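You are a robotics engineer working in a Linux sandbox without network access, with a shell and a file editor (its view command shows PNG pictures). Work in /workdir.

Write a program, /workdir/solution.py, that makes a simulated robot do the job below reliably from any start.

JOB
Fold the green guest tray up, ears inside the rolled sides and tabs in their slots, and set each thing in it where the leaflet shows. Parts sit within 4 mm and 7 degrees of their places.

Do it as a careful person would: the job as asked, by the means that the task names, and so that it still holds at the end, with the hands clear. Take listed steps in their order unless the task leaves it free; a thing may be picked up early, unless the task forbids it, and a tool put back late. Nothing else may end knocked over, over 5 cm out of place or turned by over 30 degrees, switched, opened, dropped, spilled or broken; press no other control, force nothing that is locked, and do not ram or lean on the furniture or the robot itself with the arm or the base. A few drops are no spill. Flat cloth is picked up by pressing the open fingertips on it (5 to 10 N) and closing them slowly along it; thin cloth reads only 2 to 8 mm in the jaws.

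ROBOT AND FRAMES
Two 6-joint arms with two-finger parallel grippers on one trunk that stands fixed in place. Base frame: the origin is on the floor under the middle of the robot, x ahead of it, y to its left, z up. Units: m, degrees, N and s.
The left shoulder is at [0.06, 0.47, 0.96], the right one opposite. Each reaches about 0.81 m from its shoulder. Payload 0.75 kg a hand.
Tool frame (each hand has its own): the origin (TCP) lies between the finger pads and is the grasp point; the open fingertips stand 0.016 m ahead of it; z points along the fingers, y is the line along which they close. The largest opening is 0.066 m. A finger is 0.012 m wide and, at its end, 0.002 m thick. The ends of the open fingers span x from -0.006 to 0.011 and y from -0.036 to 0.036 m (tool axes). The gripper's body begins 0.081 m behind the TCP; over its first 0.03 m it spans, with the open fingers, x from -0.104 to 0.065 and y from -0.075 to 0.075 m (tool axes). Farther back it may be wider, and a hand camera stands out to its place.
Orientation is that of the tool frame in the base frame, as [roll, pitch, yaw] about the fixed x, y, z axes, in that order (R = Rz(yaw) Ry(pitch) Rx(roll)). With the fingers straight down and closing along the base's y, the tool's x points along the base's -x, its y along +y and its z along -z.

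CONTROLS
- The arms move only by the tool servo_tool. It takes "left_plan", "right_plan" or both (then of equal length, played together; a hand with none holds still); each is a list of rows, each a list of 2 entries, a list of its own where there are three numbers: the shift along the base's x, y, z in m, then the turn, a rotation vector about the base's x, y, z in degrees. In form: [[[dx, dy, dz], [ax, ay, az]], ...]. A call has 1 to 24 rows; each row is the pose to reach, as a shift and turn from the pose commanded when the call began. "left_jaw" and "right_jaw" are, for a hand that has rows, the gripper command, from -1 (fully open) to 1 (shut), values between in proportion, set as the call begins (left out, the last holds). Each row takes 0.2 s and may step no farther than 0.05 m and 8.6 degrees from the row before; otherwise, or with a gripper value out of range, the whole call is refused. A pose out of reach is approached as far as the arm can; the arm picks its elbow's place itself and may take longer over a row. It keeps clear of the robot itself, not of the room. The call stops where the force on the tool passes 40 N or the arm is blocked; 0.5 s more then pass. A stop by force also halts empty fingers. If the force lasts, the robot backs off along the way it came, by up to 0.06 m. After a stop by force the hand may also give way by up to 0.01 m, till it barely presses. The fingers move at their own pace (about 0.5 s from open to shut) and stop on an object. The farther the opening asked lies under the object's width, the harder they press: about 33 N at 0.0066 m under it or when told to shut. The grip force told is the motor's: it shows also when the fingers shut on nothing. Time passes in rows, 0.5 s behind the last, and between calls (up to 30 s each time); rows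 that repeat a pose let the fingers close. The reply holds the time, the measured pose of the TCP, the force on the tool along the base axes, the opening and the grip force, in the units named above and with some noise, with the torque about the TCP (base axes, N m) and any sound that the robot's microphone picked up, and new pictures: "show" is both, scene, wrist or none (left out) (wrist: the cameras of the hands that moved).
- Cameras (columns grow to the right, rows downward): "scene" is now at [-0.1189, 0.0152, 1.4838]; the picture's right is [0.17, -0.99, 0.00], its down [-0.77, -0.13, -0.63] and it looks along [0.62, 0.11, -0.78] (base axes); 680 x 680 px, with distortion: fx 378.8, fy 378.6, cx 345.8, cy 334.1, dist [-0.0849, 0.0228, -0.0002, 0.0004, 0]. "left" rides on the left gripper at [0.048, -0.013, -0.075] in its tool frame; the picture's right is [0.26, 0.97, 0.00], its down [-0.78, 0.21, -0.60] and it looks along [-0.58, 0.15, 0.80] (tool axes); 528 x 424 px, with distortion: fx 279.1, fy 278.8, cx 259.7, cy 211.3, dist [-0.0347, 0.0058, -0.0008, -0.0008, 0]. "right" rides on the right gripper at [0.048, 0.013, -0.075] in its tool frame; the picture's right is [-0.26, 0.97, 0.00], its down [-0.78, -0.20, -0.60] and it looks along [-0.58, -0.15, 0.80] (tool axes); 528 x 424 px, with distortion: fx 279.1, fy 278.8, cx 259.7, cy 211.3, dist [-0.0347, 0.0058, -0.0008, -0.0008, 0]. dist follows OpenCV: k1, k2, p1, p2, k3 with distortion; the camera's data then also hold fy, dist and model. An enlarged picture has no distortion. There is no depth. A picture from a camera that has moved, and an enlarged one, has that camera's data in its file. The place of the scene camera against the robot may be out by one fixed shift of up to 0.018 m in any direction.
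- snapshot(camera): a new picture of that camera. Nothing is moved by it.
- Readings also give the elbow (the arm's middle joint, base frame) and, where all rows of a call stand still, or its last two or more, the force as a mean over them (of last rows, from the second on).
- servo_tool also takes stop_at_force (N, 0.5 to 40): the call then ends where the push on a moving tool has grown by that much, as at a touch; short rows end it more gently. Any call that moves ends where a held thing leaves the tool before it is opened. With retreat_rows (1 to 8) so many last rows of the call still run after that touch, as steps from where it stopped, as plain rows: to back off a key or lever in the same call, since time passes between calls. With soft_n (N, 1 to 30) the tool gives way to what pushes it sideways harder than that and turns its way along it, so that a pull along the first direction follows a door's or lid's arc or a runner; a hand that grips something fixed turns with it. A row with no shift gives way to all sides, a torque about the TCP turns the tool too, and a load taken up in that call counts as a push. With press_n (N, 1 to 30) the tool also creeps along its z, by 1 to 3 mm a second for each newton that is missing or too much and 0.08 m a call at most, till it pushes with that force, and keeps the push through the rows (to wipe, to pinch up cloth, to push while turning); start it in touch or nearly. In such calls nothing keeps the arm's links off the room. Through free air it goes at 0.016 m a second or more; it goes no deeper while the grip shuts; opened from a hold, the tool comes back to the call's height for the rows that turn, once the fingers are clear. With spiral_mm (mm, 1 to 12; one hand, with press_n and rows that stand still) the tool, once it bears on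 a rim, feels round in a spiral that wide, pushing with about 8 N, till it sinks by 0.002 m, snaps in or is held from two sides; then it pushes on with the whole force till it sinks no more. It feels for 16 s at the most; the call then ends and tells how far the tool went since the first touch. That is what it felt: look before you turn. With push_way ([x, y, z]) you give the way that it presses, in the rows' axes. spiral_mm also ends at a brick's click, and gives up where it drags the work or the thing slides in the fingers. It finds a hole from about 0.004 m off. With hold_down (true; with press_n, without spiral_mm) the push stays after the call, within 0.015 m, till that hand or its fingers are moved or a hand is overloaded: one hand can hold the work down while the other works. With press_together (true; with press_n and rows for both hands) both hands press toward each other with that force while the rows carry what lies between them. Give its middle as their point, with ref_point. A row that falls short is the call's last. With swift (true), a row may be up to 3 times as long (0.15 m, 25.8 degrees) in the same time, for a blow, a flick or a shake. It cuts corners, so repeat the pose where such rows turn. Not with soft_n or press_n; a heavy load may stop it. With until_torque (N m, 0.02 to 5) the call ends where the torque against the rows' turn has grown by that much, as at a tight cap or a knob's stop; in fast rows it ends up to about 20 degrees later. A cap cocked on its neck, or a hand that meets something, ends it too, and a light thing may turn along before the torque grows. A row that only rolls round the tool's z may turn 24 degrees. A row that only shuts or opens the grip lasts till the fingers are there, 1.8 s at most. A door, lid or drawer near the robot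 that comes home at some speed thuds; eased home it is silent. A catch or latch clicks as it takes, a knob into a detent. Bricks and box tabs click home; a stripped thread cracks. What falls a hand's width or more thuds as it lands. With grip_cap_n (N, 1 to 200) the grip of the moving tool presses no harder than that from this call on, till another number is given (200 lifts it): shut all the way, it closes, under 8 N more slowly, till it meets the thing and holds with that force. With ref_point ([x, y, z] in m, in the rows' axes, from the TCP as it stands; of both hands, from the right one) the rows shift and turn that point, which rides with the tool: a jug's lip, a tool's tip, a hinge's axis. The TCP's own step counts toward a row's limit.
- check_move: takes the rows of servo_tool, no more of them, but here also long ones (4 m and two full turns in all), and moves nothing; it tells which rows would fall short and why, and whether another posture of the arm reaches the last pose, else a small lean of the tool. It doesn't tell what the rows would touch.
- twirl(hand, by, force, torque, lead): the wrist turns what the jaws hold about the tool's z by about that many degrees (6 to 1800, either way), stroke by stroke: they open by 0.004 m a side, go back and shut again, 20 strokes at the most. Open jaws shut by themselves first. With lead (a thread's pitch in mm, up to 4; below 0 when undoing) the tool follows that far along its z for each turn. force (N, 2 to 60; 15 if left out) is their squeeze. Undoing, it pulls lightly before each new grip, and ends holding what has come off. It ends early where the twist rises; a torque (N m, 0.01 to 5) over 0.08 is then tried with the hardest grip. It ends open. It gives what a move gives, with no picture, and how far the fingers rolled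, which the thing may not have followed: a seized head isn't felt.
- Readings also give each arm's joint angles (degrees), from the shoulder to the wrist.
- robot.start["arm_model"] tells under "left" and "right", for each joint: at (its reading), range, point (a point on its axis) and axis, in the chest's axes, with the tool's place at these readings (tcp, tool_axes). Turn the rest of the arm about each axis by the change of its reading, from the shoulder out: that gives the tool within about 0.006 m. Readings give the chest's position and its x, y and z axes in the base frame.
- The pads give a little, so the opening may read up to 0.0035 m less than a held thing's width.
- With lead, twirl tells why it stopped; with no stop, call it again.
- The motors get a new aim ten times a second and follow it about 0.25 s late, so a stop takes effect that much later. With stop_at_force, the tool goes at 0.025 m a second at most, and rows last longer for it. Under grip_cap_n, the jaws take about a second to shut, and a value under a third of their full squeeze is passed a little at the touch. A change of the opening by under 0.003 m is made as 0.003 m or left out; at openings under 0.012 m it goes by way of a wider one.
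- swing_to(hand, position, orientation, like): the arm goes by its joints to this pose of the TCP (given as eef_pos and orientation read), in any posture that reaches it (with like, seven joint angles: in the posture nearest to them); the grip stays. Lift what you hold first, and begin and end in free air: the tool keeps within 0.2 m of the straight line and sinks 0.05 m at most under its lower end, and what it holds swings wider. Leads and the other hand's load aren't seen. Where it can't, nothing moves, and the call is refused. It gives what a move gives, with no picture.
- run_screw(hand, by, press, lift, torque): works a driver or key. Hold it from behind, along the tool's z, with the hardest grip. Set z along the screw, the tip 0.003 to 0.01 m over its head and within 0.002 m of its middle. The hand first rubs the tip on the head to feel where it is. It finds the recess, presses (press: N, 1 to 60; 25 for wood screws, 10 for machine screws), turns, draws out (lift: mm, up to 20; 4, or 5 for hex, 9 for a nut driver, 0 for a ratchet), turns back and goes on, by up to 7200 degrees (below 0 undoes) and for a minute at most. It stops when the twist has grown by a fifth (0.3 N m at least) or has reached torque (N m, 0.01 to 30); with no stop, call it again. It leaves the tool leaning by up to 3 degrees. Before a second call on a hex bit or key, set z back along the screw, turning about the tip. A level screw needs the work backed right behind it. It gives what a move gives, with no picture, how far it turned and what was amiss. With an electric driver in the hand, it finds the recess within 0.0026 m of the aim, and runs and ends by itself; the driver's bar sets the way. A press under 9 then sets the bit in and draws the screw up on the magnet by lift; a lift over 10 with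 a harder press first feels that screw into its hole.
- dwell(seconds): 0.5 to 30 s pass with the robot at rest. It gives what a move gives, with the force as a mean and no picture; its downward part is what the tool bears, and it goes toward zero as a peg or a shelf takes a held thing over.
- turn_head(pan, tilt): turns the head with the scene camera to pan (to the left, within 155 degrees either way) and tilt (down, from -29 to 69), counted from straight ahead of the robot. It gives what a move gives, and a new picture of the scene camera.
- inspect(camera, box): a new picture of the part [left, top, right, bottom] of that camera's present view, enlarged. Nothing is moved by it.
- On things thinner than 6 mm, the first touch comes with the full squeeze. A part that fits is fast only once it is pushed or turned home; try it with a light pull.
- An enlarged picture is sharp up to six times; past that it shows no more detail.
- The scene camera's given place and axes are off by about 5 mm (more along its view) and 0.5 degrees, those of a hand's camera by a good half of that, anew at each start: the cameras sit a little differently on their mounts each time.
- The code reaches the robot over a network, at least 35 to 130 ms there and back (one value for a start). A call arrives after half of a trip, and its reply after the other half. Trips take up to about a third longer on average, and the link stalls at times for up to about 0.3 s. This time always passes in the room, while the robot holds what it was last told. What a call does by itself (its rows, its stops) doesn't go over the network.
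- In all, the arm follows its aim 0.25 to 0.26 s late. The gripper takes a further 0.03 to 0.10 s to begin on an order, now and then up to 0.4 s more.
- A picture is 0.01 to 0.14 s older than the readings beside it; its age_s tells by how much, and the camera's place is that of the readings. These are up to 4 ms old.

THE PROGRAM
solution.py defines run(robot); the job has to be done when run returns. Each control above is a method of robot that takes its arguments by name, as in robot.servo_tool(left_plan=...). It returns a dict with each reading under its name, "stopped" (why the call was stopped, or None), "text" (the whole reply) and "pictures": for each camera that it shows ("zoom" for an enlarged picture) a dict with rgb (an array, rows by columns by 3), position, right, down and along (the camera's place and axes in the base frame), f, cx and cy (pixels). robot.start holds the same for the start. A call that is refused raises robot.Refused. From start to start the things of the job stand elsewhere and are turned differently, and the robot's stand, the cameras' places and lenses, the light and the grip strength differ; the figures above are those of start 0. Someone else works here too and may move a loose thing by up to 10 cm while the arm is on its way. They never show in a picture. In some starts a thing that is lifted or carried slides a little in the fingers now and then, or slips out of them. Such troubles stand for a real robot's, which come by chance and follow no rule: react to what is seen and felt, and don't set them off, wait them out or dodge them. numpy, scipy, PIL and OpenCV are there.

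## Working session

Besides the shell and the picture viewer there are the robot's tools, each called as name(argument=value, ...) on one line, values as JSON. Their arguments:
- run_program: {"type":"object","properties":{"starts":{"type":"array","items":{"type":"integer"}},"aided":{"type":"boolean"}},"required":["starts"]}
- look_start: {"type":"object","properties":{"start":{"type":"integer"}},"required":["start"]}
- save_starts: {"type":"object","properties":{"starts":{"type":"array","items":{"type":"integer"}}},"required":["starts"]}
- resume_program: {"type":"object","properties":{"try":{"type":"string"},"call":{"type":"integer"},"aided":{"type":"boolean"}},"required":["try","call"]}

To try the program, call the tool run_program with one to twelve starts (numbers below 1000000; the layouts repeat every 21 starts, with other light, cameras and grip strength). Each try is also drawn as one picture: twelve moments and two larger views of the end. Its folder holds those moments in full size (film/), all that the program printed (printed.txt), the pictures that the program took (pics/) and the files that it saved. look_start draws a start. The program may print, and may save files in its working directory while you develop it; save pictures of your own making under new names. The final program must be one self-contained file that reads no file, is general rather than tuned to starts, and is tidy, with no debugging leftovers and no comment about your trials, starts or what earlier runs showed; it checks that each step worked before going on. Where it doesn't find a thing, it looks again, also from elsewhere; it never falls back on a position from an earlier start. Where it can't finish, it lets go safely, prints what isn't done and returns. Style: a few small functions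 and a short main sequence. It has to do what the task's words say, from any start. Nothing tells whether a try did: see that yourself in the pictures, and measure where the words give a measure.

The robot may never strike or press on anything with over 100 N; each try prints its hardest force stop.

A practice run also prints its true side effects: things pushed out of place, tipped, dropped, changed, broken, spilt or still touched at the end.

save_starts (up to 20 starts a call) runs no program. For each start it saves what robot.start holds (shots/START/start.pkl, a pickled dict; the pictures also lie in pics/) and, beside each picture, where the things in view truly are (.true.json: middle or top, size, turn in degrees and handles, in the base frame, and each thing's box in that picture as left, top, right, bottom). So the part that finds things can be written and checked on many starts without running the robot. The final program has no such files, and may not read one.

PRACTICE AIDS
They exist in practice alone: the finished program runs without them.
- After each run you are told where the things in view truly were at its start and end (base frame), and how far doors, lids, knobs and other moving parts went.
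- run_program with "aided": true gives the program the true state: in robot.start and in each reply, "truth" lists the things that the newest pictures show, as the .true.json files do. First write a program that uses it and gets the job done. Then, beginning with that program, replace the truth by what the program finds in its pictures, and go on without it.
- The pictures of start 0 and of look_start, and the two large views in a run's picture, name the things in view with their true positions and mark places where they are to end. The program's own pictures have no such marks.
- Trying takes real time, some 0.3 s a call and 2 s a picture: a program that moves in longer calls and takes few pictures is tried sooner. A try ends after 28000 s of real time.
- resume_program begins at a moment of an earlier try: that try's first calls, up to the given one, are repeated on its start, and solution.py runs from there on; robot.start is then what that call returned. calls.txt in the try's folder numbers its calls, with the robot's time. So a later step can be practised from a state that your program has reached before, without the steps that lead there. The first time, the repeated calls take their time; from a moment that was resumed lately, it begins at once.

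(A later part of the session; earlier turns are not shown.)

```bash
cd /workdir && cat dev/lib.py dev/fold.py
```

```text
import numpy as np, cv2, pickle, os
from scipy.spatial.transform import Rotation as Rot
np.set_printoptions(precision=4, suppress=True, linewidth=160)
H=('left','right')
def unit(v):
    v=np.asarray(v,float); return v/np.linalg.norm(v)
def rv(axis,deg): return Rot.from_rotvec(unit(axis)*np.radians(deg)).as_matrix()
def frame(z,y):
    z=unit(z); y=np.asarray(y,float); y=unit(y-z*(y@z)); return np.column_stack([np.cross(y,z),y,z])
def proj(p,P):
    d=np.atleast_2d(P)-p['position']
    x,y,z=d@p['right'],d@p['down'],d@p['along']
    x=x/z;y=y/z
    if 'dist' in p:
        k1,k2,p1,p2,k3=p['dist']; r=x*x+y*y; s=1+k1*r+k2*r*r+k3*r**3
        x,y=x*s+2*p1*x*y+p2*(r+2*x*x), y*s+p1*(r+2*y*y)+2*p2*x*y
    return np.c_[p['cx']+p['f']*x,p['cy']+p.get('fy',p['f'])*y]
class Bot:
    def __init__(s,robot):
        s.robot=robot; s.r=robot.start; s.truth={}; s.cams={}; s.note(robot.start)
    def note(s,r):
        if 'left_eef_pos' in r: s.r=r
        for t in r.get('truth') or []: s.truth[t['name'].replace('green guest ','')]=t
        for k,v in (r.get('pictures') or {}).items():
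            if k!='zoom': s.cams[k]=v
        return r
    def pos(s,h): return np.array(s.r[h+'_eef_pos'])
    def R(s,h): return Rot.from_euler('xyz',s.r[h+'_orientation'],degrees=True).as_matrix()
    def F(s,h): return np.array(s.r[h+'_ft_force'])
    def tip(s,h): return s.pos(h)+0.016*s.R(h)[:,2]
    def servo(s,**k): return s.note(s.robot.servo_tool(**k))
    def shift(s,h,d,rot=(0,0,0),n=None,step=0.02,hold=0,jaw=None,**k):
        d=np.array(d,float); rot=np.array(rot,float)
        n=n or max(1,int(np.ceil(max(np.linalg.norm(d)/step,np.linalg.norm(rot)/8))))
        rows=[[list(d*(i+1)/n),list(rot*(i+1)/n)] for i in range(n)]
        rows+=rows[-1:]*hold
        k[h+'_plan']=rows
        if jaw is not None: k[h+'_jaw']=jaw
        return s.servo(**k)
    def go(s,h,tip,R=None,step=0.03,it=1,jaw=None,**k):
        for _ in range(it):
            R_=s.R(h) if R is None else R
            d=np.array(tip)-0.016*R_[:,2]-s.pos(h); rot=Rot.from_matrix(R_@s.R(h).T).as_rotvec(degrees=True)
            n=max(1,int(np.ceil(max(np.linalg.norm(d)/step,np.linalg.norm(rot)/8))))
            m=int(np.ceil(n/24))
            for j in range(m): r=s.shift(h,d/m,rot/m,n=int(np.ceil(n/m)),jaw=jaw,**k)
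        return r
    def say(s,h,tag=''):
        print(tag,h,'t',s.r['clock'],'tip',s.tip(h),'z',s.R(h)[:,2],'F',s.F(h),'op',s.r[h+'_opening'],'stop',s.r['stopped'])
    def zoom(s,P,size=0.15,cam='scene'):
        p=s.cams[cam]; u,v=proj(p,P)[0]; w=p['f']*size/((np.array(P)-p['position'])@p['along'])/2
        return s.note(s.robot.inspect(camera=cam,box=[int(u-w),int(v-w),int(u+w),int(v+w)]))['pictures']['zoom']
    def angles(s,tag=''):
        t=s.truth.get('tray',{})
        print(tag,'tray',t.get('centre'),t.get('yaw'),t.get('tilt'),{''.join(w[0] for w in k.split()[1:]):v['now'] for k,v in sorted(s.truth.items()) if 'now' in v})
def ik(h,tip,R):
    """joint angles (pan, shoulder, elbow, roll, pitch) and wrist distance"""
    sg=1 if h=='left' else -1
    S=np.array([0.06,0.47*sg,0.96]); W=np.array(tip)-0.216*R[:,2]; d=W-S; D=np.linalg.norm(d)
    a,c=0.3058,0.300
    if D>a+c: return D,None
    r=np.hypot(d[0],d[1]); u=np.array([d[0]/r,d[1]/r,0]); el=np.arctan2(d[2],r)+np.arccos((a*a+D*D-c*c)/(2*a*D))
    E=S+a*(np.cos(el)*u+np.sin(el)*np.array([0,0,1])); f=(W-E)/c
    return D,dict(E=E,W=W,bend=np.degrees(np.arccos(f@R[:,2])),sh=90-np.degrees(el))
BAND=np.array([0.1,0.72,0.43,0.15,0.2,0.1]); SAG=np.array([0,-0.78,-0.62,0,0,0.])
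STIFF=np.array([43,265,227,10,37,10.4])
DOWN=np.diag([-1.,1,-1])
def slerp(A,B,t): return Rot.from_rotvec(Rot.from_matrix(B@A.T).as_rotvec()*t).as_matrix()@A
def angle(A,B): return np.degrees(Rot.from_matrix(A@B.T).magnitude())
class Arm:
    def __init__(s,b,h,off=np.zeros(6)):
        s.b,s.h=b,h; s.off=np.array(off,float); s.pt=np.array([0,0,0.016])
        s.cp,s.cR=b.pos(h)+[0.002,-0.0015 if h=='left' else 0.0015,0.007],DOWN.copy(); s.bias=SAG.copy(); s.s=np.zeros(6)
        s.qd=ikq(h,b.pos(h),b.R(h))+s.off
        s.tip,s.R=s.now(); s.band=BAND.copy(); s.log=[]; s.f=np.zeros(3); s.f0=np.zeros(3); s.qf=s.qd
    def q(s): return ikq(s.h,s.b.pos(s.h),s.b.R(s.h),s.qd-s.off)+s.off
    def now(s):
        p,R=fk(s.h,s.q()); return p+R@s.pt,R
    def use(s,pt):
        pt=np.array(pt)/1000; s.tip=s.tip+s.R@(pt-s.pt); s.pt=pt
    def rows(s,poses):
        out=[]; p0,R0=s.cp,s.cR
        for i,(tip,R) in enumerate(poses):
            s.qd=ikq(s.h,tip-R@s.pt,R,s.qd); f=s.f0+(s.f-s.f0)*(i+1)/len(poses)
            q=s.qd+np.degrees(jac(s.h,s.qd).T@np.r_[f,np.cross(R@s.pt,f)]/STIFF)
            s.s=np.clip(s.s+(q-s.qf)/0.06,-1,1); s.qf=q
            s.cp,s.cR=fk(s.h,q-s.off+s.bias+s.band*s.s); s.tip,s.R=tip,R
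            out.append([list(s.cp-p0),list(Rot.from_matrix(s.cR@R0.T).as_rotvec(degrees=True))])
        s.f0=s.f
        return out
    def line(s,way,step=0.02):
        out=[]; p0,R0=s.tip,s.R
        for p,R in way:
            p=np.array(p,float); R=R0 if R is None else R
            n=max(1,int(np.ceil(max(np.linalg.norm(p-p0)/step,angle(R,R0)/5))))
            out+=[(p0+(p-p0)*(i+1)/n,slerp(R0,R,(i+1)/n)) for i in range(n)]; p0,R0=p,R
        return out
    def play(s,poses,jaw=None,**k):
        if jaw is not None: k[s.h+'_jaw']=jaw
        for i in range(0,len(poses),24):
            k[s.h+'_plan']=s.rows(poses[i:i+24]); r=s.b.servo(**k)
            if r['stopped']:
                print('STOP',s.h,r['stopped'][:90]); f=s.f; s.sync()
                if 'held thing' in r['stopped']: s.f=f; return s.play(s.line(poses[-1:],0.004))
                raise RuntimeError('force stop')
            if r.get('sound') or 'click' in r['text']: print('SOUND',r.get('sound'),[l for l in r['text'].split('\n') if 'click' in l])
        s.log.append((s.qd,ikq(s.h,s.cp,s.cR,s.qd),s.q(),s.s.copy(),s.b.F(s.h),np.array(r[s.h+'_ft_torque'])))
        return r
    def sync(s):
        s.cp,s.cR=s.b.pos(s.h),s.b.R(s.h); s.tip,s.R=s.now(); s.qd=s.qf=s.q(); s.f=s.f0=np.zeros(3)
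    def jaws(s,op,n=2,**k):
        return s.b.servo(**{s.h+'_plan':[[[0,0,0],[0,0,0]]]*n,s.h+'_jaw':1-op/33},**k)
    def push(s,f,n=3,**k):
        s.f=s.b.T.R@np.array(f,float); return s.play([(s.tip,s.R)]*n,**k)
    def to(s,p,R=None,step=0.02,learn=0,f=None,**k):
        if f is not None: s.f=s.b.T.R@np.array(f,float)
        r=s.play(s.line([(p,R)],step),**k)
        if learn: s.learn(learn)
        return r
    def learn(s,g=1.):
        e=s.qd-s.q(); s.bias+=g*np.clip(e,-1,1)*(np.abs(s.s)>0.99)
    def err(s): return s.now()[0]-s.tip
    def say(s,tag=''):
        p,R=s.now(); T=s.b.T
        print(tag,s.h[0],'tip',np.round(T.loc(p)*1000,1),'err',np.round(T.R.T@s.err()*1000,1),round(angle(s.R,R),1),'F',np.round(T.R.T@s.b.F(s.h),1),'op',s.b.r[s.h+'_opening'],'bend',round(s.qd[4]),'D',round(np.linalg.norm(s.tip-0.216*s.R[:,2]-shoulder(s.h)),3))
class Tray:
    def __init__(s,c,yaw): s.c=np.array([c[0],c[1],0.74]); s.yaw=yaw; s.R=Rz(yaw)
    def p(s,x,y,z): return s.c+s.R@[x/1000,y/1000,z/1000]
    def loc(s,p): return s.R.T@(p-s.c)
    def tool(s,lean_x,lean_y,xaz):
        """tool pointing down, its tip leading by lean_x/lean_y degrees along the tray's x/y; xaz: azimuth of the tool's x"""
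        z=unit([np.tan(np.radians(lean_x)),np.tan(np.radians(lean_y)),-1]); x=np.array([np.cos(np.radians(xaz)),np.sin(np.radians(xaz)),0])
        y=np.cross([0,0,-1],x)
        if abs(lean_x*x[0]+lean_y*x[1])>=0: x=unit(np.cross(y,z)); y=np.cross(z,x)
        return s.R@np.column_stack([x,y,z])
OFF13={'left':[-0.55,0.51,-0.38,3.08,1.53,-1.16],'right':[2.25,1.09,-0.63,-6.9,-1.02,0.13]}
def setup(robot,state=None,off=OFF13):
    b=Bot(robot); A={h:Arm(b,h,off[h]) for h in H}
    if state:
        st=pickle.load(open(state,'rb')); b.cams={**st['cams'],**b.cams}; b.truth={**st['truth'],**b.truth}
        for h in H: A[h].__dict__.update(st[h])
    b.A=A; t=b.truth['tray']; b.T=Tray(t['centre'],t['yaw']%180-90); b.flip=t['yaw']>0
    return b,A['left'],A['right'],b.T
def save(b,name='state.pkl'):
    pickle.dump({'cams':b.cams,'truth':b.truth,**{h:{k:v for k,v in a.__dict__.items() if k not in('b','log')} for h,a in b.A.items()}},open(name,'wb'))
def look(b,tag='',P=None,size=0.4,cam=None):
    b.truth={k:v for k,v in b.truth.items() if 'now' not in v}
    if cam: b.note(b.robot.snapshot(camera=cam))
    else: b.zoom(b.T.c+[0.02,0,0.01] if P is None else P+[0.025,0,0],size)
    t=b.truth['tray']
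    sw=str.maketrans('lrfb','rlbf') if b.flip else {}
    print('   ',tag,'tray',t['centre'],t['yaw'],t['tilt'],' '.join(sorted(''.join(w[0] for w in k.split()[1:]).translate(sw)+'=%.0f'%v['now'] for k,v in b.truth.items() if 'now' in v and abs(v['now'])>0.4)))
def retray(b):
    t=b.truth['tray']; b.T.__init__(t['centre'],t['yaw']%180-90)
def press(a,T,x,y,R,depth=8,jaw=1):
    a.to(T.p(x,y,60),R,jaw=jaw); a.to(T.p(x,y,20),learn=1); a.to(T.p(x,y,10),learn=1);a.to(T.p(x,y,6),learn=1)
    a.to(T.p(x,y,-depth),step=0.004)
def both(b,pl,pr,**k):
    n=max(len(pl),len(pr)); pl=pl+pl[-1:]*(n-len(pl)); pr=pr+pr[-1:]*(n-len(pr))
    for i in range(0,n,24):
        r=b.servo(left_plan=b.A['left'].rows(pl[i:i+24]),right_plan=b.A['right'].rows(pr[i:i+24]),**k)
        if r['stopped']: print('STOP both',r['stopped'])
def to2(b,pl,pr,Rl=None,Rr=None,step=0.02,learn=0,**k):
    L,R=b.A['left'],b.A['right']; both(b,L.line([(pl,Rl)],step),R.line([(pr,Rr)],step),**k)
    if learn: L.learn(learn); R.learn(learn)
from scipy.spatial import cKDTree
def slab(lo,hi,lo2=None,hi2=None,step=7):
    """surface points of a box (or a frustum along z whose far end has the x,y range lo2,hi2), mm"""
    lo,hi=np.array(lo,float),np.array(hi,float); n=np.maximum(2,np.ceil((hi-lo)/step).astype(int)+1)
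    if lo2 is not None: n[:2]=np.maximum(n[:2],np.ceil((np.array(hi2)-lo2)/step).astype(int)+1)
    g=np.stack(np.meshgrid(*[np.linspace(0,1,k) for k in n],indexing='ij'),-1).reshape(-1,3); g=g[((g==0)|(g==1)).any(1)]
    P=lo+g*(hi-lo)
    if lo2 is not None: P[:,:2]=P[:,:2]*g[:,2:]+(lo2+g[:,:2]*(np.array(hi2)-lo2))*(1-g[:,2:])
    return P
BODY=np.vstack([slab([-22,-76,-98],[26,76,-70]),slab([26,-25,-90],[65,25,-66]),slab([-122,-24,-140],[-66,24,-92]),slab([-66,-20,-132],[-20,20,-112]),slab([-44,-30,-230],[26,30,-98])])
FING=np.vstack([slab([-3,0,-50],[8,2,16],[-28,6],[28,26],3),slab([-22,7,-70],[22,27,-50])])
def cloud(opening,p=None,R=None):
    f=FING+[0,opening*500,0]; P=np.vstack([f,f*[1,-1,1],BODY])/1000
    return P if p is None else p+P@R.T
def gap(P,Q): return cKDTree(P).query(Q)[0].min()
def handgap(b):
    c=[cloud(b.r[h+'_opening'],a.tip-a.R@a.pt,a.R) for h,a in b.A.items()]; return round(gap(*c)*1000)
def jac(h,q):
    p,R=fk(h,q); J=[]
    for i in range(6):
        d=np.zeros(6); d[i]=0.01; p2,R2=fk(h,q+d); J.append(np.r_[p2-p,Rot.from_matrix(R2@R.T).as_rotvec()]/np.radians(0.01))
    return np.array(J).T
def drag(b,dx,dy=0,dyaw=0):
    L,R,T=b.A['left'],b.A['right'],b.T; L.use([8,0,16]); R.use([8,0,16])
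    to2(b,T.p(10,75,40),T.p(10,-75,40),T.tool(0,-25,90),T.tool(0,25,-90),left_jaw=1,right_jaw=1)
    for z in (20,10,6): to2(b,T.p(10,75,z),T.p(10,-75,z),learn=1)
    L.f=R.f=np.array([0,0,-5.])
    to2(b,T.p(10,75,1.6),T.p(10,-75,1.6),step=0.002)
    k=1.42; e=75*np.radians(dyaw)*k; L.f=R.f=T.R@np.r_[unit([dx,dy])*2,-5.]
    to2(b,T.p(10+dx*k-e,75+dy*k,1.6),T.p(10+dx*k+e,-75+dy*k,1.6),step=0.008)
    L.f=R.f=np.array([0,0,-2.]); to2(b,L.tip,R.tip); L.f=R.f=np.zeros(3)
    to2(b,L.tip+[0,0,0.04],R.tip+[0,0,0.04]); look(b,'dragged'); retray(b)
def hold(a,T,x,y,R,f=14):
    a.use([8,0,16]); a.to(T.p(x,y,50),R,jaw=1)
    for z in (20,10,6): a.to(T.p(x,y,z),learn=1)
    a.to(T.p(x,y,1.6),step=0.002,f=[0,0,-3]); a.push([0,0,-f])
def hinge(b,name):
    if b.flip: name=' '.join({'left':'right','right':'left','front':'back','back':'front'}.get(w,w) for w in name.split())
    return b.truth.get('tray '+name,{'now':np.nan})['now']
EZ=np.array([0,0,1.])
def cs(a): return np.cos(np.radians(a)),np.sin(np.radians(a))
def side(a): return 1 if a.h=='left' else -1
def tool(u,tilt,w,lean):
    (c,s),(cl,sl)=cs(tilt),cs(lean); z0=-c*EZ-s*u; z=cl*z0-sl*w; x=cl*w+sl*z0
    return np.column_stack([x,np.cross(z,x),z])
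class Site:
    """u outward from a crease, w along it"""
    def __init__(s,T,u,w,d): s.u,s.w=T.R@np.array([*u,0.]),T.R@np.array([*w,0.]); s.o=T.c+s.u*d/1000+EZ*0.0008
    def p(s,u,w,z): return s.o+(s.u*u+s.w*w+EZ*z)/1000
    def arc(s,a,r,w): c,n=cs(a); return s.p(r*c,w,r*n)
    def tool(s,tilt,lean): return tool(s.u,tilt,s.w,lean)
    def outer(s,R): return np.sign(R[:,1]@s.u)
    def normal(s,a): c,n=cs(a); return -n*s.u+c*EZ
def spring(a,k): return k*(a-max(0,0.57*(a-12.5)))
def holdat(a,T,x,y,lean=30,f=10,top=0,lx=0):
    a.use([8,0,16]); R=tool(T.R[:,0],lx,T.R[:,1]*side(a),lean)
    a.to(T.p(x,y,70),R,jaw=1)
    for z in (20,10,6): a.to(T.p(x,y,z+top),learn=1)
    a.to(T.p(x,y,1.6),step=0.003,f=[0,0,-3]); a.push([0,0,-f])
def letgo(a,z=70):
    a.push([0,0,0]); a.to(a.tip+EZ*z/1000)
def sweep(b,a,S,w,a0,top=138,k=2.0,show=False):
    o=S.outer(a.R)
    for g in [x for x in (10,20,30,40,50,60,75,90,105,120,130,140,150) if a0<x<top]+[top]:
        r=np.interp(g,[45,75],[41.5,32]); a.use([3,o*33,np.interp(g,[50,75],[4,16])])
        a.f=S.normal(g+np.interp(g,[30,60],[30,0]))*(spring(g,k)/r+np.interp(g,[30,60],[1,0]))
        a.to(S.arc(g,r,w),step=0.005)
        if show and g in show: a.say(g); look(b,cam=a.h)
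    a.f=np.zeros(3)
    a.play(a.line([(S.arc(g,32,w),None) for g in (120,100,80,60,50)]+[(S.p(35,w,60),None)],0.01))
def front(b,B,A):
    T=b.T; sg=side(B); B.to(T.p(-80,100*sg,80))
    holdat(A,T,25,-15*sg,35)
    S=Site(T,(-1,0),(0,sg),56); R=S.tool(20,25); B.use([3,S.outer(R)*33,4])
    B.to(S.p(62,30,40),R,jaw=-1); B.to(S.p(55,30,0),learn=1); B.to(S.p(44,30,0),learn=1)
    sweep(b,B,S,30,0,show=(138,)); letgo(A); look(b,'front',cam=B.h); retray(b)
def pinch(a,S,ang,w,lean=25,r=22,tilt=None):
    R=S.tool(90-ang if tilt is None else tilt,lean); a.use([3,0,16]); p=S.arc(ang,r,w)
    a.to(p-R[:,2]*0.06,R,jaw=0.1); a.to(p-R[:,2]*0.025,learn=1); a.to(p,learn=1); a.play([(p,R)]*4,jaw=1,grip_cap_n=200)
def unpinch(a):
    a.f=np.zeros(3); a.play([(a.tip,a.R)]*2,jaw=0.1); a.to(a.tip-a.R[:,2]*0.05)
def swung(pose,c,axis,a,turn=None):
    p,R=pose; return c+rv(axis,a)@(p-c), rv(axis,a if turn is None else turn)@R
def precrease_back(b,B,A,top=55):
    T=b.T; sg=side(B); B.to(T.p(60,120*sg,110)); ang=hinge(b,'front wall')
    F=Site(T,(-1,0),(0,-sg),56); pinch(A,F,ang,40); look(b,'pinched',cam=B.h)
    holdat(B,T,76,50*sg,25,f=7,lx=20); B.say('held'); print('gap',handgap(b))
    g=(A.tip,A.R); c=T.p(56,0,0.8); ax=T.R[:,1]
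    path=lambda angs:[swung(g,c,ax,a,max(a-8,0)) for a in angs]
    A.play(path(np.arange(2,31,2))); A.say(30); look(b,'30',cam=B.h)
    A.play(path(np.arange(32,top+1,2))); A.say(top); B.say(); look(b,'top',cam=B.h); look(b); print('gap',handgap(b))
    A.play(path(np.arange(top,15,-3))); letgo(B,40)
    A.play(path(np.arange(15,-1,-3))); look(b,'down',cam=B.h); unpinch(A); look(b,'free',cam=B.h); retray(b)
def back(b,B,A,top=138):
    T=b.T; sg=side(B); a0=hinge(b,'back wall'); B.to(T.p(80,100*sg,80))
    holdat(A,T,-12,-25*sg,25); A.say('hold')
    S=Site(T,(1,0),(0,sg),56); R=S.tool(18,25); B.use([3,S.outer(R)*33,4])
    B.to(S.p(62,40,50),R,jaw=-1); B.to(S.arc(a0,41.5,40)+S.u*0.014,learn=1); B.to(S.arc(a0,41.5,40)+S.u*0.003,learn=1); B.say('at'); print('gap',handgap(b))
    sweep(b,B,S,40,a0+3,top=top,k=1.2,show=(90,140,150,top)); letgo(A); look(b,'back',cam=B.h); retray(b)
def ear(b,B,fx,gap=12,lean=12,show=0):
    T=b.T; sg=side(B); al=hinge(b,'front wall' if fx<0 else 'back wall'); S=Site(T,(fx,0),(0,sg),56)
    P=lambda n,v,h=18:S.arc(al,h,103.5+v)+S.normal(al)*n/1000
    R=S.tool(6,lean); B.use([3,0,16]); L=lambda t:show and look(b,t,cam=B.h)
    B.to(P(-25-23,30,80),R,jaw=1-46/33); B.to(P(-25-23,30),learn=1)
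    B.play(B.line([(P(n-23,v),None) for n,v in ((8,30),(24,19),(31,0))],0.006)); L('90')
    B.play(B.line([(P(15,-10),None),(P(15,-24),None)],0.004),jaw=1-36/33); L('in')
    for op in (24,gap):
        B.to(P(op/2-1,-24),jaw=1-op/33,step=0.01)
    L('shut'); B.say()
    B.to(P(gap/2-1,-20,75),step=0.01); look(b,'free',cam=B.h)
def precrease_end(b,B,top=62,lean=8,w=0,slide=40):
    T=b.T; sg=side(B); F=Site(T,(-1,0),(0,sg),56); pinch(B,F,hinge(b,'front wall'),w,lean=lean)
    g=(B.tip,B.R); c=T.p(0,105*sg,0.8); ax=-sg*T.R[:,0]
    def path(angs):
        out=[]
        for a in angs:
            p,R=swung(g,c,ax,a); out.append((p-sg*T.R[:,1]*slide/1000*(1-cs(a)[0])/(1-cs(top)[0]),R))
        return out
    B.f=np.array([0,0,-1.]); B.play(path(np.arange(2,31,2))); look(b,'30'); B.say()
    B.play(path(np.arange(32,top+1,2))); look(b,'top'); B.say()
    B.f=np.zeros(3); B.play(path(np.r_[np.arange(top,0,-3),0])); unpinch(B); look(b,'free'); retray(b)
def raise_end(b,B,w=0,top=115):
    T=b.T; sg=side(B); S=Site(T,(0,sg),(-1,0),105); a0=hinge(b,('left' if sg>0 else 'right')+' outer wall')
    R=S.tool(22,0); B.use([3,S.outer(R)*33,16]); e=88*np.array(cs(a0))
    B.to(S.p(e[0]+6,w,e[1]+40),R,jaw=-1); B.to(S.p(e[0]+3,w,e[1]-14),learn=1); B.say(); print('gap',handgap(b))
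    B.to(S.p(45,w,28),step=0.005); look(b,'45',cam=B.h)
    B.to(S.arc(60,33,w),step=0.005); look(b,'60',cam=B.h)
    B.play(B.line([(S.arc(a,33,w),None) for a in range(70,top+1,5)],0.005)); look(b,'top',cam=B.h); B.say(); print('gap',handgap(b))
    B.to(S.arc(45,36,w),step=0.008); B.to(B.tip+B.R[:,2]*-0.07); look(b,'free',cam=B.h)
def roll_end(b,B,w=0):
    T=b.T; sg=side(B); S=Site(T,(0,sg),(-1,0),105); a0=hinge(b,('left' if sg>0 else 'right')+' outer wall')
    R=S.tool(18,0); o=S.outer(R); op=34; B.use([3,-o*op/2,16])
    B.to(S.arc(a0-14,120,w),R,jaw=1-op/33); B.to(S.arc(a0-12,76,w),learn=1)
    B.play(B.line([(S.arc(a,76,w),None) for a in np.linspace(a0-5,85,5)],0.006))
    Q=lambda g,r=27:S.p(-2-r*cs(g)[1],w,44+r*cs(g)[0])
    for g in range(15,121,15): B.to(Q(g),S.tool(18*max(0,1-g/80),0),step=0.004); look(b,g,cam=B.h)
    B.say()
    B.use([3,0,16])
    for c,z,op in ((-6,25,22),(-3.5,20,12)):
        B.to(S.p(c,w,z),step=0.003); r=B.jaws(op); print(r['stopped']); look(b,op,cam=B.h)
    B.say(); return S
def press_ears(b,A,f=6):
    T=b.T; sg=side(A); S=Site(T,(-1,0),(0,sg),0); R=S.tool(0,6); A.use([2.5,0,16])
    A.to(S.p(0,104,80),R,jaw=1-44/33); A.to(S.p(0,104,52),learn=1); A.to(S.p(0,104,44),learn=1)
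    A.to(S.p(0,104,37),f=[0,0,-1],step=0.002)
    for op,z in ((36,33),(28,29),(22,26)):
        A.to(S.p(0,104,z),f=[0,0,-f*(44-op)/22],step=0.002,jaw=1-op/33)
    A.say(); look(b,'ears')
def lock(b,B,S,w=0):
    r=B.jaws(0,4); print([l for l in r['text'].split('\n') if 'sound' in l or 'click' in l]); look(b,'shut',cam=B.h)
    B.to(S.p(-2.5,w,15),f=[0,0,-5],step=0.002); look(b,'down',cam=B.h); B.say()
    B.push([0,0,0]); B.jaws(30); B.to(B.tip+EZ*0.08); look(b,'free',cam=B.h)
def upright(b,A,w=55,ang=93,f=4):
    T=b.T; F=Site(T,(-1,0),(0,side(A)),56); a0=hinge(b,'front wall'); pinch(A,F,a0,w,lean=22)
    A.f=np.array([0,0,-f]); A.play([(F.arc(a,22,w),F.tool(90-a,22)) for a in np.linspace(a0,ang,6)]); A.say('upright')
def roll2(b,B,w=0,zb=6,show=1):
    T=b.T; sg=side(B); S=Site(T,(0,sg),(-1,0),105); a0=hinge(b,('left' if sg>0 else 'right')+' outer wall')
    R=S.tool(18,0); o=S.outer(R); op=42; B.use([3,-o*op/2,16]); L=lambda t:show and look(b,t,cam=B.h)
    B.to(S.arc(a0-14,120,w),R,jaw=1-op/33); B.to(S.arc(a0-12,76,w),learn=1)
    B.play(B.line([(S.arc(a,76,w),None) for a in np.linspace(a0-5,85,5)],0.006))
    Q=lambda g,r=27:S.p(-2-r*cs(g)[1],w,44+r*cs(g)[0])
    B.play(B.line([(Q(g),S.tool(18*max(0,1-g/80),0)) for g in range(15,121,15)],0.006)); L(120); B.say()
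    B.use([3,0,16])
    for c,z,op in ((-5,22,36),(-6,zb,32)):
        B.to(S.p(c,w,z),step=0.003,jaw=1-op/33); L(z); B.say()
    for c,op in ((-5,22),(-3,12),(-2.5,0)):
        B.to(S.p(c,w,zb),step=0.003); r=B.jaws(op,4); print(r['stopped'],[l for l in r['text'].split('\n') if 'sound' in l or 'click' in l]); 
        if r['stopped']: B.sync()
        L(op); B.say()
    B.jaws(24); B.sync(); B.to(B.tip+EZ*0.08); L('free')
```

```bash
cd /workdir && for f in e15 e16 e17 e18 e19 e20 e21 e22; do echo "## $f"; cat dev/$f.py; done; echo; cat h/*.py off.py; cat t15.py; cat t18.py; cat sel.py
```

```text
## e15
def run(robot):
    b,L,R,T=setup(robot)
    drag(b,-70,8,-2)
    front(b,L,R); save(b,'s1.pkl')
    back(b,L,R)
    save(b)
## e16
def run(robot):
    b,L,R,T=setup(robot,'/workdir/runs/024_start13/s1.pkl')
    precrease_back(b,L,R); save(b,'s2.pkl')
    back(b,L,R)
    save(b)
## e17
def run(robot):
    b,L,R,T=setup(robot,'/workdir/runs/025_start13/state.pkl')
    L.to(L.tip+[0,0.05,0.04])
    holdat(R,T,0,-50,25,f=9)
    ear(b,L,-1,show=1); ear(b,L,1,show=1); letgo(R); retray(b)
    R.to(T.p(0,-120,90)); holdat(L,T,0,45,22,f=9)
    ear(b,R,-1); ear(b,R,1); letgo(L); look(b); retray(b)
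    save(b)
## e18
def run(robot):
    b,L,R,T=setup(robot,'/workdir/runs/028_start13/state.pkl')
    R.to(T.p(0,-200,150))
    precrease_end(b,L); save(b,'s1.pkl'); L.to(T.p(0,130,110))
    holdat(R,T,0,-50,25,f=9)
    raise_end(b,L); save(b,'s2.pkl'); print('time',b.r['clock'])
    roll_end(b,L); letgo(R); look(b)
    save(b)
## e19
def run(robot):
    b,L,R,T=setup(robot,'/workdir/runs/029_start13/s1.pkl')
    L.to(T.p(0,130,110))
    upright(b,R); look(b); retray(b)
    raise_end(b,L,top=92); save(b,'s2.pkl'); print('time',b.r['clock'])
    roll_end(b,L); unpinch(R); look(b)
    save(b)
## e20
def run(robot):
    b,L,R,T=setup(robot,'/workdir/runs/025_start13/s2.pkl')
    back(b,L,R,top=162); save(b,'s1.pkl')
    L.to(L.tip+[0,0.05,0.04])
    holdat(R,T,0,-50,25,f=9)
    ear(b,L,-1); ear(b,L,1); letgo(R); retray(b)
    R.to(T.p(0,-120,90)); holdat(L,T,0,45,22,f=9)
    ear(b,R,-1); ear(b,R,1); letgo(L); look(b); retray(b)
    R.to(T.p(0,-200,150))
    precrease_end(b,L); L.to(T.p(0,130,110))
    upright(b,R); look(b); retray(b)
    raise_end(b,L,top=92); save(b,'s2.pkl'); print('time',b.r['clock'])
    roll_end(b,L); unpinch(R); look(b)
    save(b)
## e21
def run(robot):
    b,L,R,T=setup(robot,'/workdir/runs/030_start13/s2.pkl')
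    unpinch(R); look(b,'unpinched'); retray(b); press_ears(b,R,8); save(b,'s1.pkl'); print('time',b.r['clock'])
    S=roll_end(b,L); lock(b,L,S); letgo(R); look(b)
    save(b)
## e22
def run(robot):
    b,L,R,T=setup(robot,'/workdir/runs/034_start13/s1.pkl')
    sv=b.servo
    def servo(**k):
        r=sv(**k)
        if 'left_plan' in k:
            qc=ikq('left',L.cp,L.cR,L.qd); q=L.q()-L.off
            tau=jac('left',q).T@np.r_[b.F('left'),r['left_ft_torque']]
            print('   err',np.round(L.q()-L.qd,2),'cmd-q',np.round(qc-q,2),'fromF',np.round(-np.degrees(tau/STIFF),2),'s',np.round(L.s,1),'bias',np.round(L.bias,2))
            if r['stopped'] or 'ound' in r['text']: print(r['text'][:300],'...',r['text'][-300:], [k for k in r])
        return r
    b.servo=servo
    roll2(b,L); letgo(R); look(b)
    save(b)

def tool_axes(lean, toward, azimuth):
    return turn(np.cross(Z, turn(Z, toward) @ X), lean) @ turn(Z, azimuth + 180) @ turn(Y, 180)
def zoom_at(rig, p, P, size):
    d=(np.array(P)+TABLE_HEIGHT*Z)/1000-p['position']; z=d@p['along']; u=p['cx']+p['f']*(d@p['right'])/z; v=p['cy']+p['f']*(d@p['down'])/z; w=p['f']*size/2000/z
    return rig.call('inspect',camera='scene',box=[int(u-w),int(v-w),int(u+w),int(v+w)])
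def run(robot):
    rig=Rig(robot); out={'start':strip(robot.start),'zooms':[],'hand':[]}; t0=time.time(); log=out['log']=[]
    for h in rig.hands:
        rig.park(h)
    r=rig.call('turn_head',pan=0,tilt=52); out['scene']=strip(r); p=r['pictures']['scene']
    T={t['name']:t for t in r['truth']}; c=np.array(T['green guest tray']['centre'])*1000-TABLE_HEIGHT*Z; yaw=wrap(T['green guest tray']['yaw']+90,180)
    for P,s in ((c,480),([c[0]+30,c[1],0],860),([c[0]+20,c[1]+270,0],420),([c[0]+20,c[1]-250,0],420),([c[0]+190,c[1],110],520)):
        out['zooms'].append(strip(zoom_at(rig,p,P,s)))
    tray=flat_pose(c[0],c[1],yaw)
    for h in rig.hands:
        s=h.side
        for x,y,z,lean,toward,az in ((-90,120,120,5,90,180),(-60,170,110,20,90,90),(-20,130,120,30,130,45),(-110,60,120,35,110,150),(-60,100,110,20,60,120),(-70,30,130,40,90,90),(-40,190,150,10,180,135),(-120,150,110,15,20,200),(-30,160,115,25,100,70),(-100,110,140,25,160,170)):
            pose=tray@frame([x,y*s,z],tool_axes(lean,toward*s,az*s))
            while np.linalg.norm(shoulder_to_wrist(s,pose))>585: pose[:3,3]-=10*unit(shoulder_to_wrist(s,pose)*[1,1,0])
            rig.travel(h,Step(pose,WIDEST)); e0=h.aim-h.joints; d0=apart(h.pose,pose); n=[]
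            if x in(-90,-60,-20): rig.settle(h,WIDEST,False)
            log.append(np.r_[e0,d0,apart(h.pose,pose)])
            r=rig.call('snapshot',camera=h.name); out['hand'].append((h.name,h.reading.copy(),strip(r)))
        rig.park(h)
    pickle.dump(out,open('out.pkl','wb'))
import pickle, time
np.set_printoptions(precision=2, suppress=True, linewidth=170)
def strip(r):
    return {k:v for k,v in r.items() if k not in ('text',)}
import glob,pickle,sys,time
exec(''.join(open(f).read() for f in sorted(glob.glob('/workdir/src/*.py'))))
np.set_printoptions(precision=2, suppress=True, linewidth=170)
def sets():
    for f in sorted(glob.glob('/workdir/runs/04[34]*/out.pkl'),key=lambda f:int(f.split('start')[1].split('/')[0])):
        yield int(f.split('start')[1].split('/')[0]),pickle.load(open(f,'rb'))
def truths(*rs):
    T={}
    for r in rs:
        for t in r.get('truth') or []: T[t['name'].replace('green guest ','')]=t
    return T
def mm(p): return np.array(p)*1000-TABLE_HEIGHT*Z
def mont(ims,c,name='m',k=1):
    ims=[cv2.resize(np.clip(i,0,255).astype(np.uint8),None,fx=k,fy=k,interpolation=cv2.INTER_AREA) for i in ims]
    h,w=max(i.shape[0] for i in ims),max(i.shape[1] for i in ims); o=np.zeros((h*((len(ims)+c-1)//c),w*c,3),np.uint8)
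    for n,i in enumerate(ims): o[n//c*h:n//c*h+i.shape[0],n%c*w:n%c*w+i.shape[1]]=i
    cv2.imwrite(f'/workdir/pics/{name}.png',o[:,:,::-1])
def dots(im,P,col,r=0):
    for u,v in np.round(P).astype(int):
        if 0<=u<im.shape[1] and 0<=v<im.shape[0]: im[max(v-r,0):v+r+1,max(u-r,0):u+r+1]=col
class FakeRobot:
    def __init__(s,d): s.start=d['start']
def calib(d,idx=range(20)):
    rig=Rig(FakeRobot(d)); H={h.name:h for h in rig.hands}; tray=Tray(np.eye(4))
    roughly_place(View(d['scene']['pictures']['scene']),tray); rough=tray.pose.copy()
    scene=View(d['zooms'][0]['pictures']['zoom']); shots=[(H[n],q,View(r['pictures'][n])) for n,q,r in [d['hand'][i] for i in idx]]
    shares=calibrate(rig,tray,scene,shots)
    return rig,tray,scene,shots,shares,rough
exec(open('off.py').read())
from scipy.sparse import lil_matrix
D=pickle.load(open('rel.pkl','rb')); cal=pickle.load(open('cal.pkl','rb')); S=list(D)
class V(View):
    def __init__(s,l,im): s.focal,s.centre=l['focal'],l['centre']; s.rgb=np.dstack([im]*3).astype(np.float32); s.pose=l['mount']
def fingers(g):
    xa,ya,xb,yb,z,da,dya,db,dyb=g; out=[]
    for sg in (1,-1):
        m=np.array([1,sg,1]); A=np.array([xa,ya,z]); B=np.array([xb,yb,z])
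        for p,q,o in ((A+[0,-0.5,0],B,[0,-1,1]),(A,A+[da,dya,-20],[1,0,0.5]),(B,B+[db,dyb,-20],[0,-1,0])):
            t=np.linspace(0.1,0.9,8)[:,None]; out.append(((p+t*(q-p))*m,np.tile(unit(q-p)*m,(8,1)),np.tile(unit(np.array(o,float))*m,(8,1))))
    return joined(out)
g0=np.array([8,35,-3,33,0,6,8,-6,2.]); FS={}
for s in S:
    for k,n in enumerate(('left','right')):
        l=D[s]['L'][10*k]; v=V(l,D[s]['mx'][n]); v.pose=l['mount']@nudge(cal[s][1][k][1]); dark=np.clip(150-v.rgb[...,0],0,100)
        p,nn=borders(v,dark,dark>60); FS[s,k]=(v,(p,nn),l['mount'])
def run(use,gates=(14,7,3,2),x=None,usefing=1,truth=1):
    G=9+6+6+6+3; n=G+27*len(S)
    if x is None:
        x=np.zeros(n); x[:9]=g0
        for i,s in enumerate(S): x[G+27*i+3:G+27*i+27]=np.ravel(cal[s][1])
    for gate in gates:
        pairs={}
        for i,s in enumerate(S):
            for k in (0,1):
                v,seen,m=FS[s,k]; v.pose=m@nudge(x[G+27*i+9+12*k:][:6]); good,near,ac=match(v,seen,fingers(x[:9]),gate); pairs[s,k]=(near[good],seen[0][good],ac[good])
        def f(x,raw=False):
            o=[];blk=[];R=[];FR=[]; F=fingers(x[:9])[0]
            o.append(np.r_[(x[:9]-g0)/[5,5,5,0.3,0.3,9,9,9,9],x[9:G]/np.r_[[1]*6,[0.5]*6,[0.5]*6,[2]*3]]); blk.append(None)
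            for i,s in enumerate(S):
                y=x[G+27*i:][:27]; T=D[s]['T']; c=mm(T['centre']); P=flat_pose(c[0]+y[0],c[1]+y[1],wrap(T['yaw']+90,180)+y[2])
                o.append(y/np.r_[[0.3 if truth else 30]*3,(JOINT_SPREAD+MOUNT_SPREAD)*2]); blk.append(i)
                for l in D[s]['L']:
                    k=int(l['side']<0); off,me=y[3+12*k:][:6],y[9+12*k:][:6]; sg=sag(l['side'],l['q']+off)
                    q=l['q']+off+use[0]*x[9:15]*sg+use[1]*x[15:21]*np.tanh(sg/0.03)+use[2]*x[21:27]*l.get('dir',0)
                    H=forward(l['side'],q)@frame(use[3]*x[27:30]); cam=inverse(P)@H@l['mount']@nudge(me)
                    e=inverse(l['rel'])@cam; e=np.r_[e[:3,3],rotation_vector(e[:3,:3])]; o.append(l['J']@e/0.6); blk.append(i)
                    tip=l['rel']@inverse(l['mount']@nudge(me)); R.append(np.r_[difference(tip,inverse(P)@H)])
                for k in (0,1):
                    v,seen,m=FS[s,k]; v.pose=m@nudge(y[9+12*k:][:6]); near,px,ac=pairs[s,k]; r=((v.project(F[near])-px)*ac).sum(1); FR.append(r)
                    o.append(usefing*r/gate*0.8); blk.append(i)
            if raw: return o,blk,np.array(R),np.concatenate(FR)
            return np.concatenate(o)
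        o,blk,_,_=f(x,True); sp=lil_matrix((sum(map(len,o)),n)); a=0
        for r,b in zip(o,blk):
            sp[a:a+len(r),:G]=1
            if b is not None: sp[a:a+len(r),G+27*b:G+27*b+27]=1
            a+=len(r)
        from scipy.optimize._numdiff import approx_derivative
        for it in range(2):
            r=f(x); J=approx_derivative(f,x,method='2-point',sparsity=sp,abs_step=1e-4,f0=r).toarray(); w=1/np.sqrt(1+r*r/4); w[np.abs(J).astype(bool).sum(1)==1]=1; x=x-np.linalg.lstsq(J*w[:,None],r*w,rcond=None)[0]
    o,blk,R,FR=f(x,True); Y=x[G:].reshape(-1,27)
    print(use,'cost',round((f(x)**2).sum()),'res',R.std(0),'finger px',FR.std().round(2),'\n   fing',x[:9],'grav',x[9:15],'lash',x[15:21],'dir',x[21:27],'tip',x[27:30])
    H=Y[:,3:].reshape(-1,12); print('   mean',H.mean(0),'\n   std',H.std(0),'blank',Y[:,:3].std(0))
    return x,R
for s in S:
    for j,l in enumerate(D[s]['L']):
        prev=D[s]['L'][j-1]['q'] if j%10 else solve(l['side'],frame([330,450*l['side'],190],turn(Z,-30*l['side'])@turn(Y,180)))
        l['dir']=np.tanh((l['q']-prev)/0.5)
if __name__=='__main__':
    x,R=run((0,0,0,0)); print(R.reshape(len(S),20,6).mean(0))
    for use in ((1,0,0,0),(1,1,0,0),(1,1,1,0),(1,1,1,1)): x,R=run(use,(2,),x)
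    print(R.reshape(len(S),20,6).mean(0)); pickle.dump(x,open('x15.pkl','wb'))
exec(open('off.py').read())
cal=pickle.load(open('cal.pkl','rb')); ims=[]
for s,d in sets():
    T=truths(d['start'],d['scene'],*d['zooms'],*[h[2] for h in d['hand']])
    if s in (6,):
        for k,t in T.items():
            if 'now' not in t: print(k,{a:b for a,b in t.items() if a not in('name','box')})
    # scene camera in the true frame
    c=mm(T['tray']['centre']); P=flat_pose(c[0],c[1],wrap(T['tray']['yaw']+90,180)); v=View(d['zooms'][1]['pictures']['zoom'],P@inverse(cal[s][2])@cal[s][0])
    e=mm(T['small trim ring']['centre'])[0]-72
    xs=np.arange(e+20,e-50,-0.5); ys=np.arange(c[1]+150,c[1]-150,-2.)
    G=np.stack(np.broadcast_arrays(xs[:,None],ys[None],0),-1); im=np.dstack([v.sample(v.rgb[...,k],v.project(G)) for k in range(3)]); im[40,::4]=(255,0,0); ims.append(im)
    print(s,e,'leaflet',T.get('guest tray leaflet',{}).get('centre'),T.get('guest tray leaflet',{}).get('yaw'),'ring',T['small trim ring']['centre'],np.round(np.median(im.mean(2),1)[20:130:4]).astype(int))
mont(ims,6,k=1.5)
import glob,cv2,sys,numpy as np
fs=sorted(f for f in glob.glob(f'/workdir/runs/{sys.argv[1]}*/pics/*.png') if '/000_' not in f)
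print(len(fs)); sel=[fs[int(i)] for i in sys.argv[2].split(',')]; c=int(sys.argv[3]) if len(sys.argv)>3 else 4; S=int(sys.argv[4]) if len(sys.argv)>4 else 380
ims=[]
for f in sel:
    im=cv2.imread(f); h=int(S*0.8); k=min(S/im.shape[1],h/im.shape[0]); im=cv2.resize(im,None,fx=k,fy=k,interpolation=cv2.INTER_AREA); o=np.zeros((h,S,3),np.uint8); o[:im.shape[0],:im.shape[1]]=im[:h,:S]
    cv2.putText(o,f.split('/')[-1][:-4],(4,14),0,0.45,(0,255,255),1); ims.append(o)
while len(ims)%c: ims.append(ims[0]*0)
cv2.imwrite('/workdir/pics/m.png',np.vstack([np.hstack(ims[i:i+c]) for i in range(0,len(ims),c)]))
```

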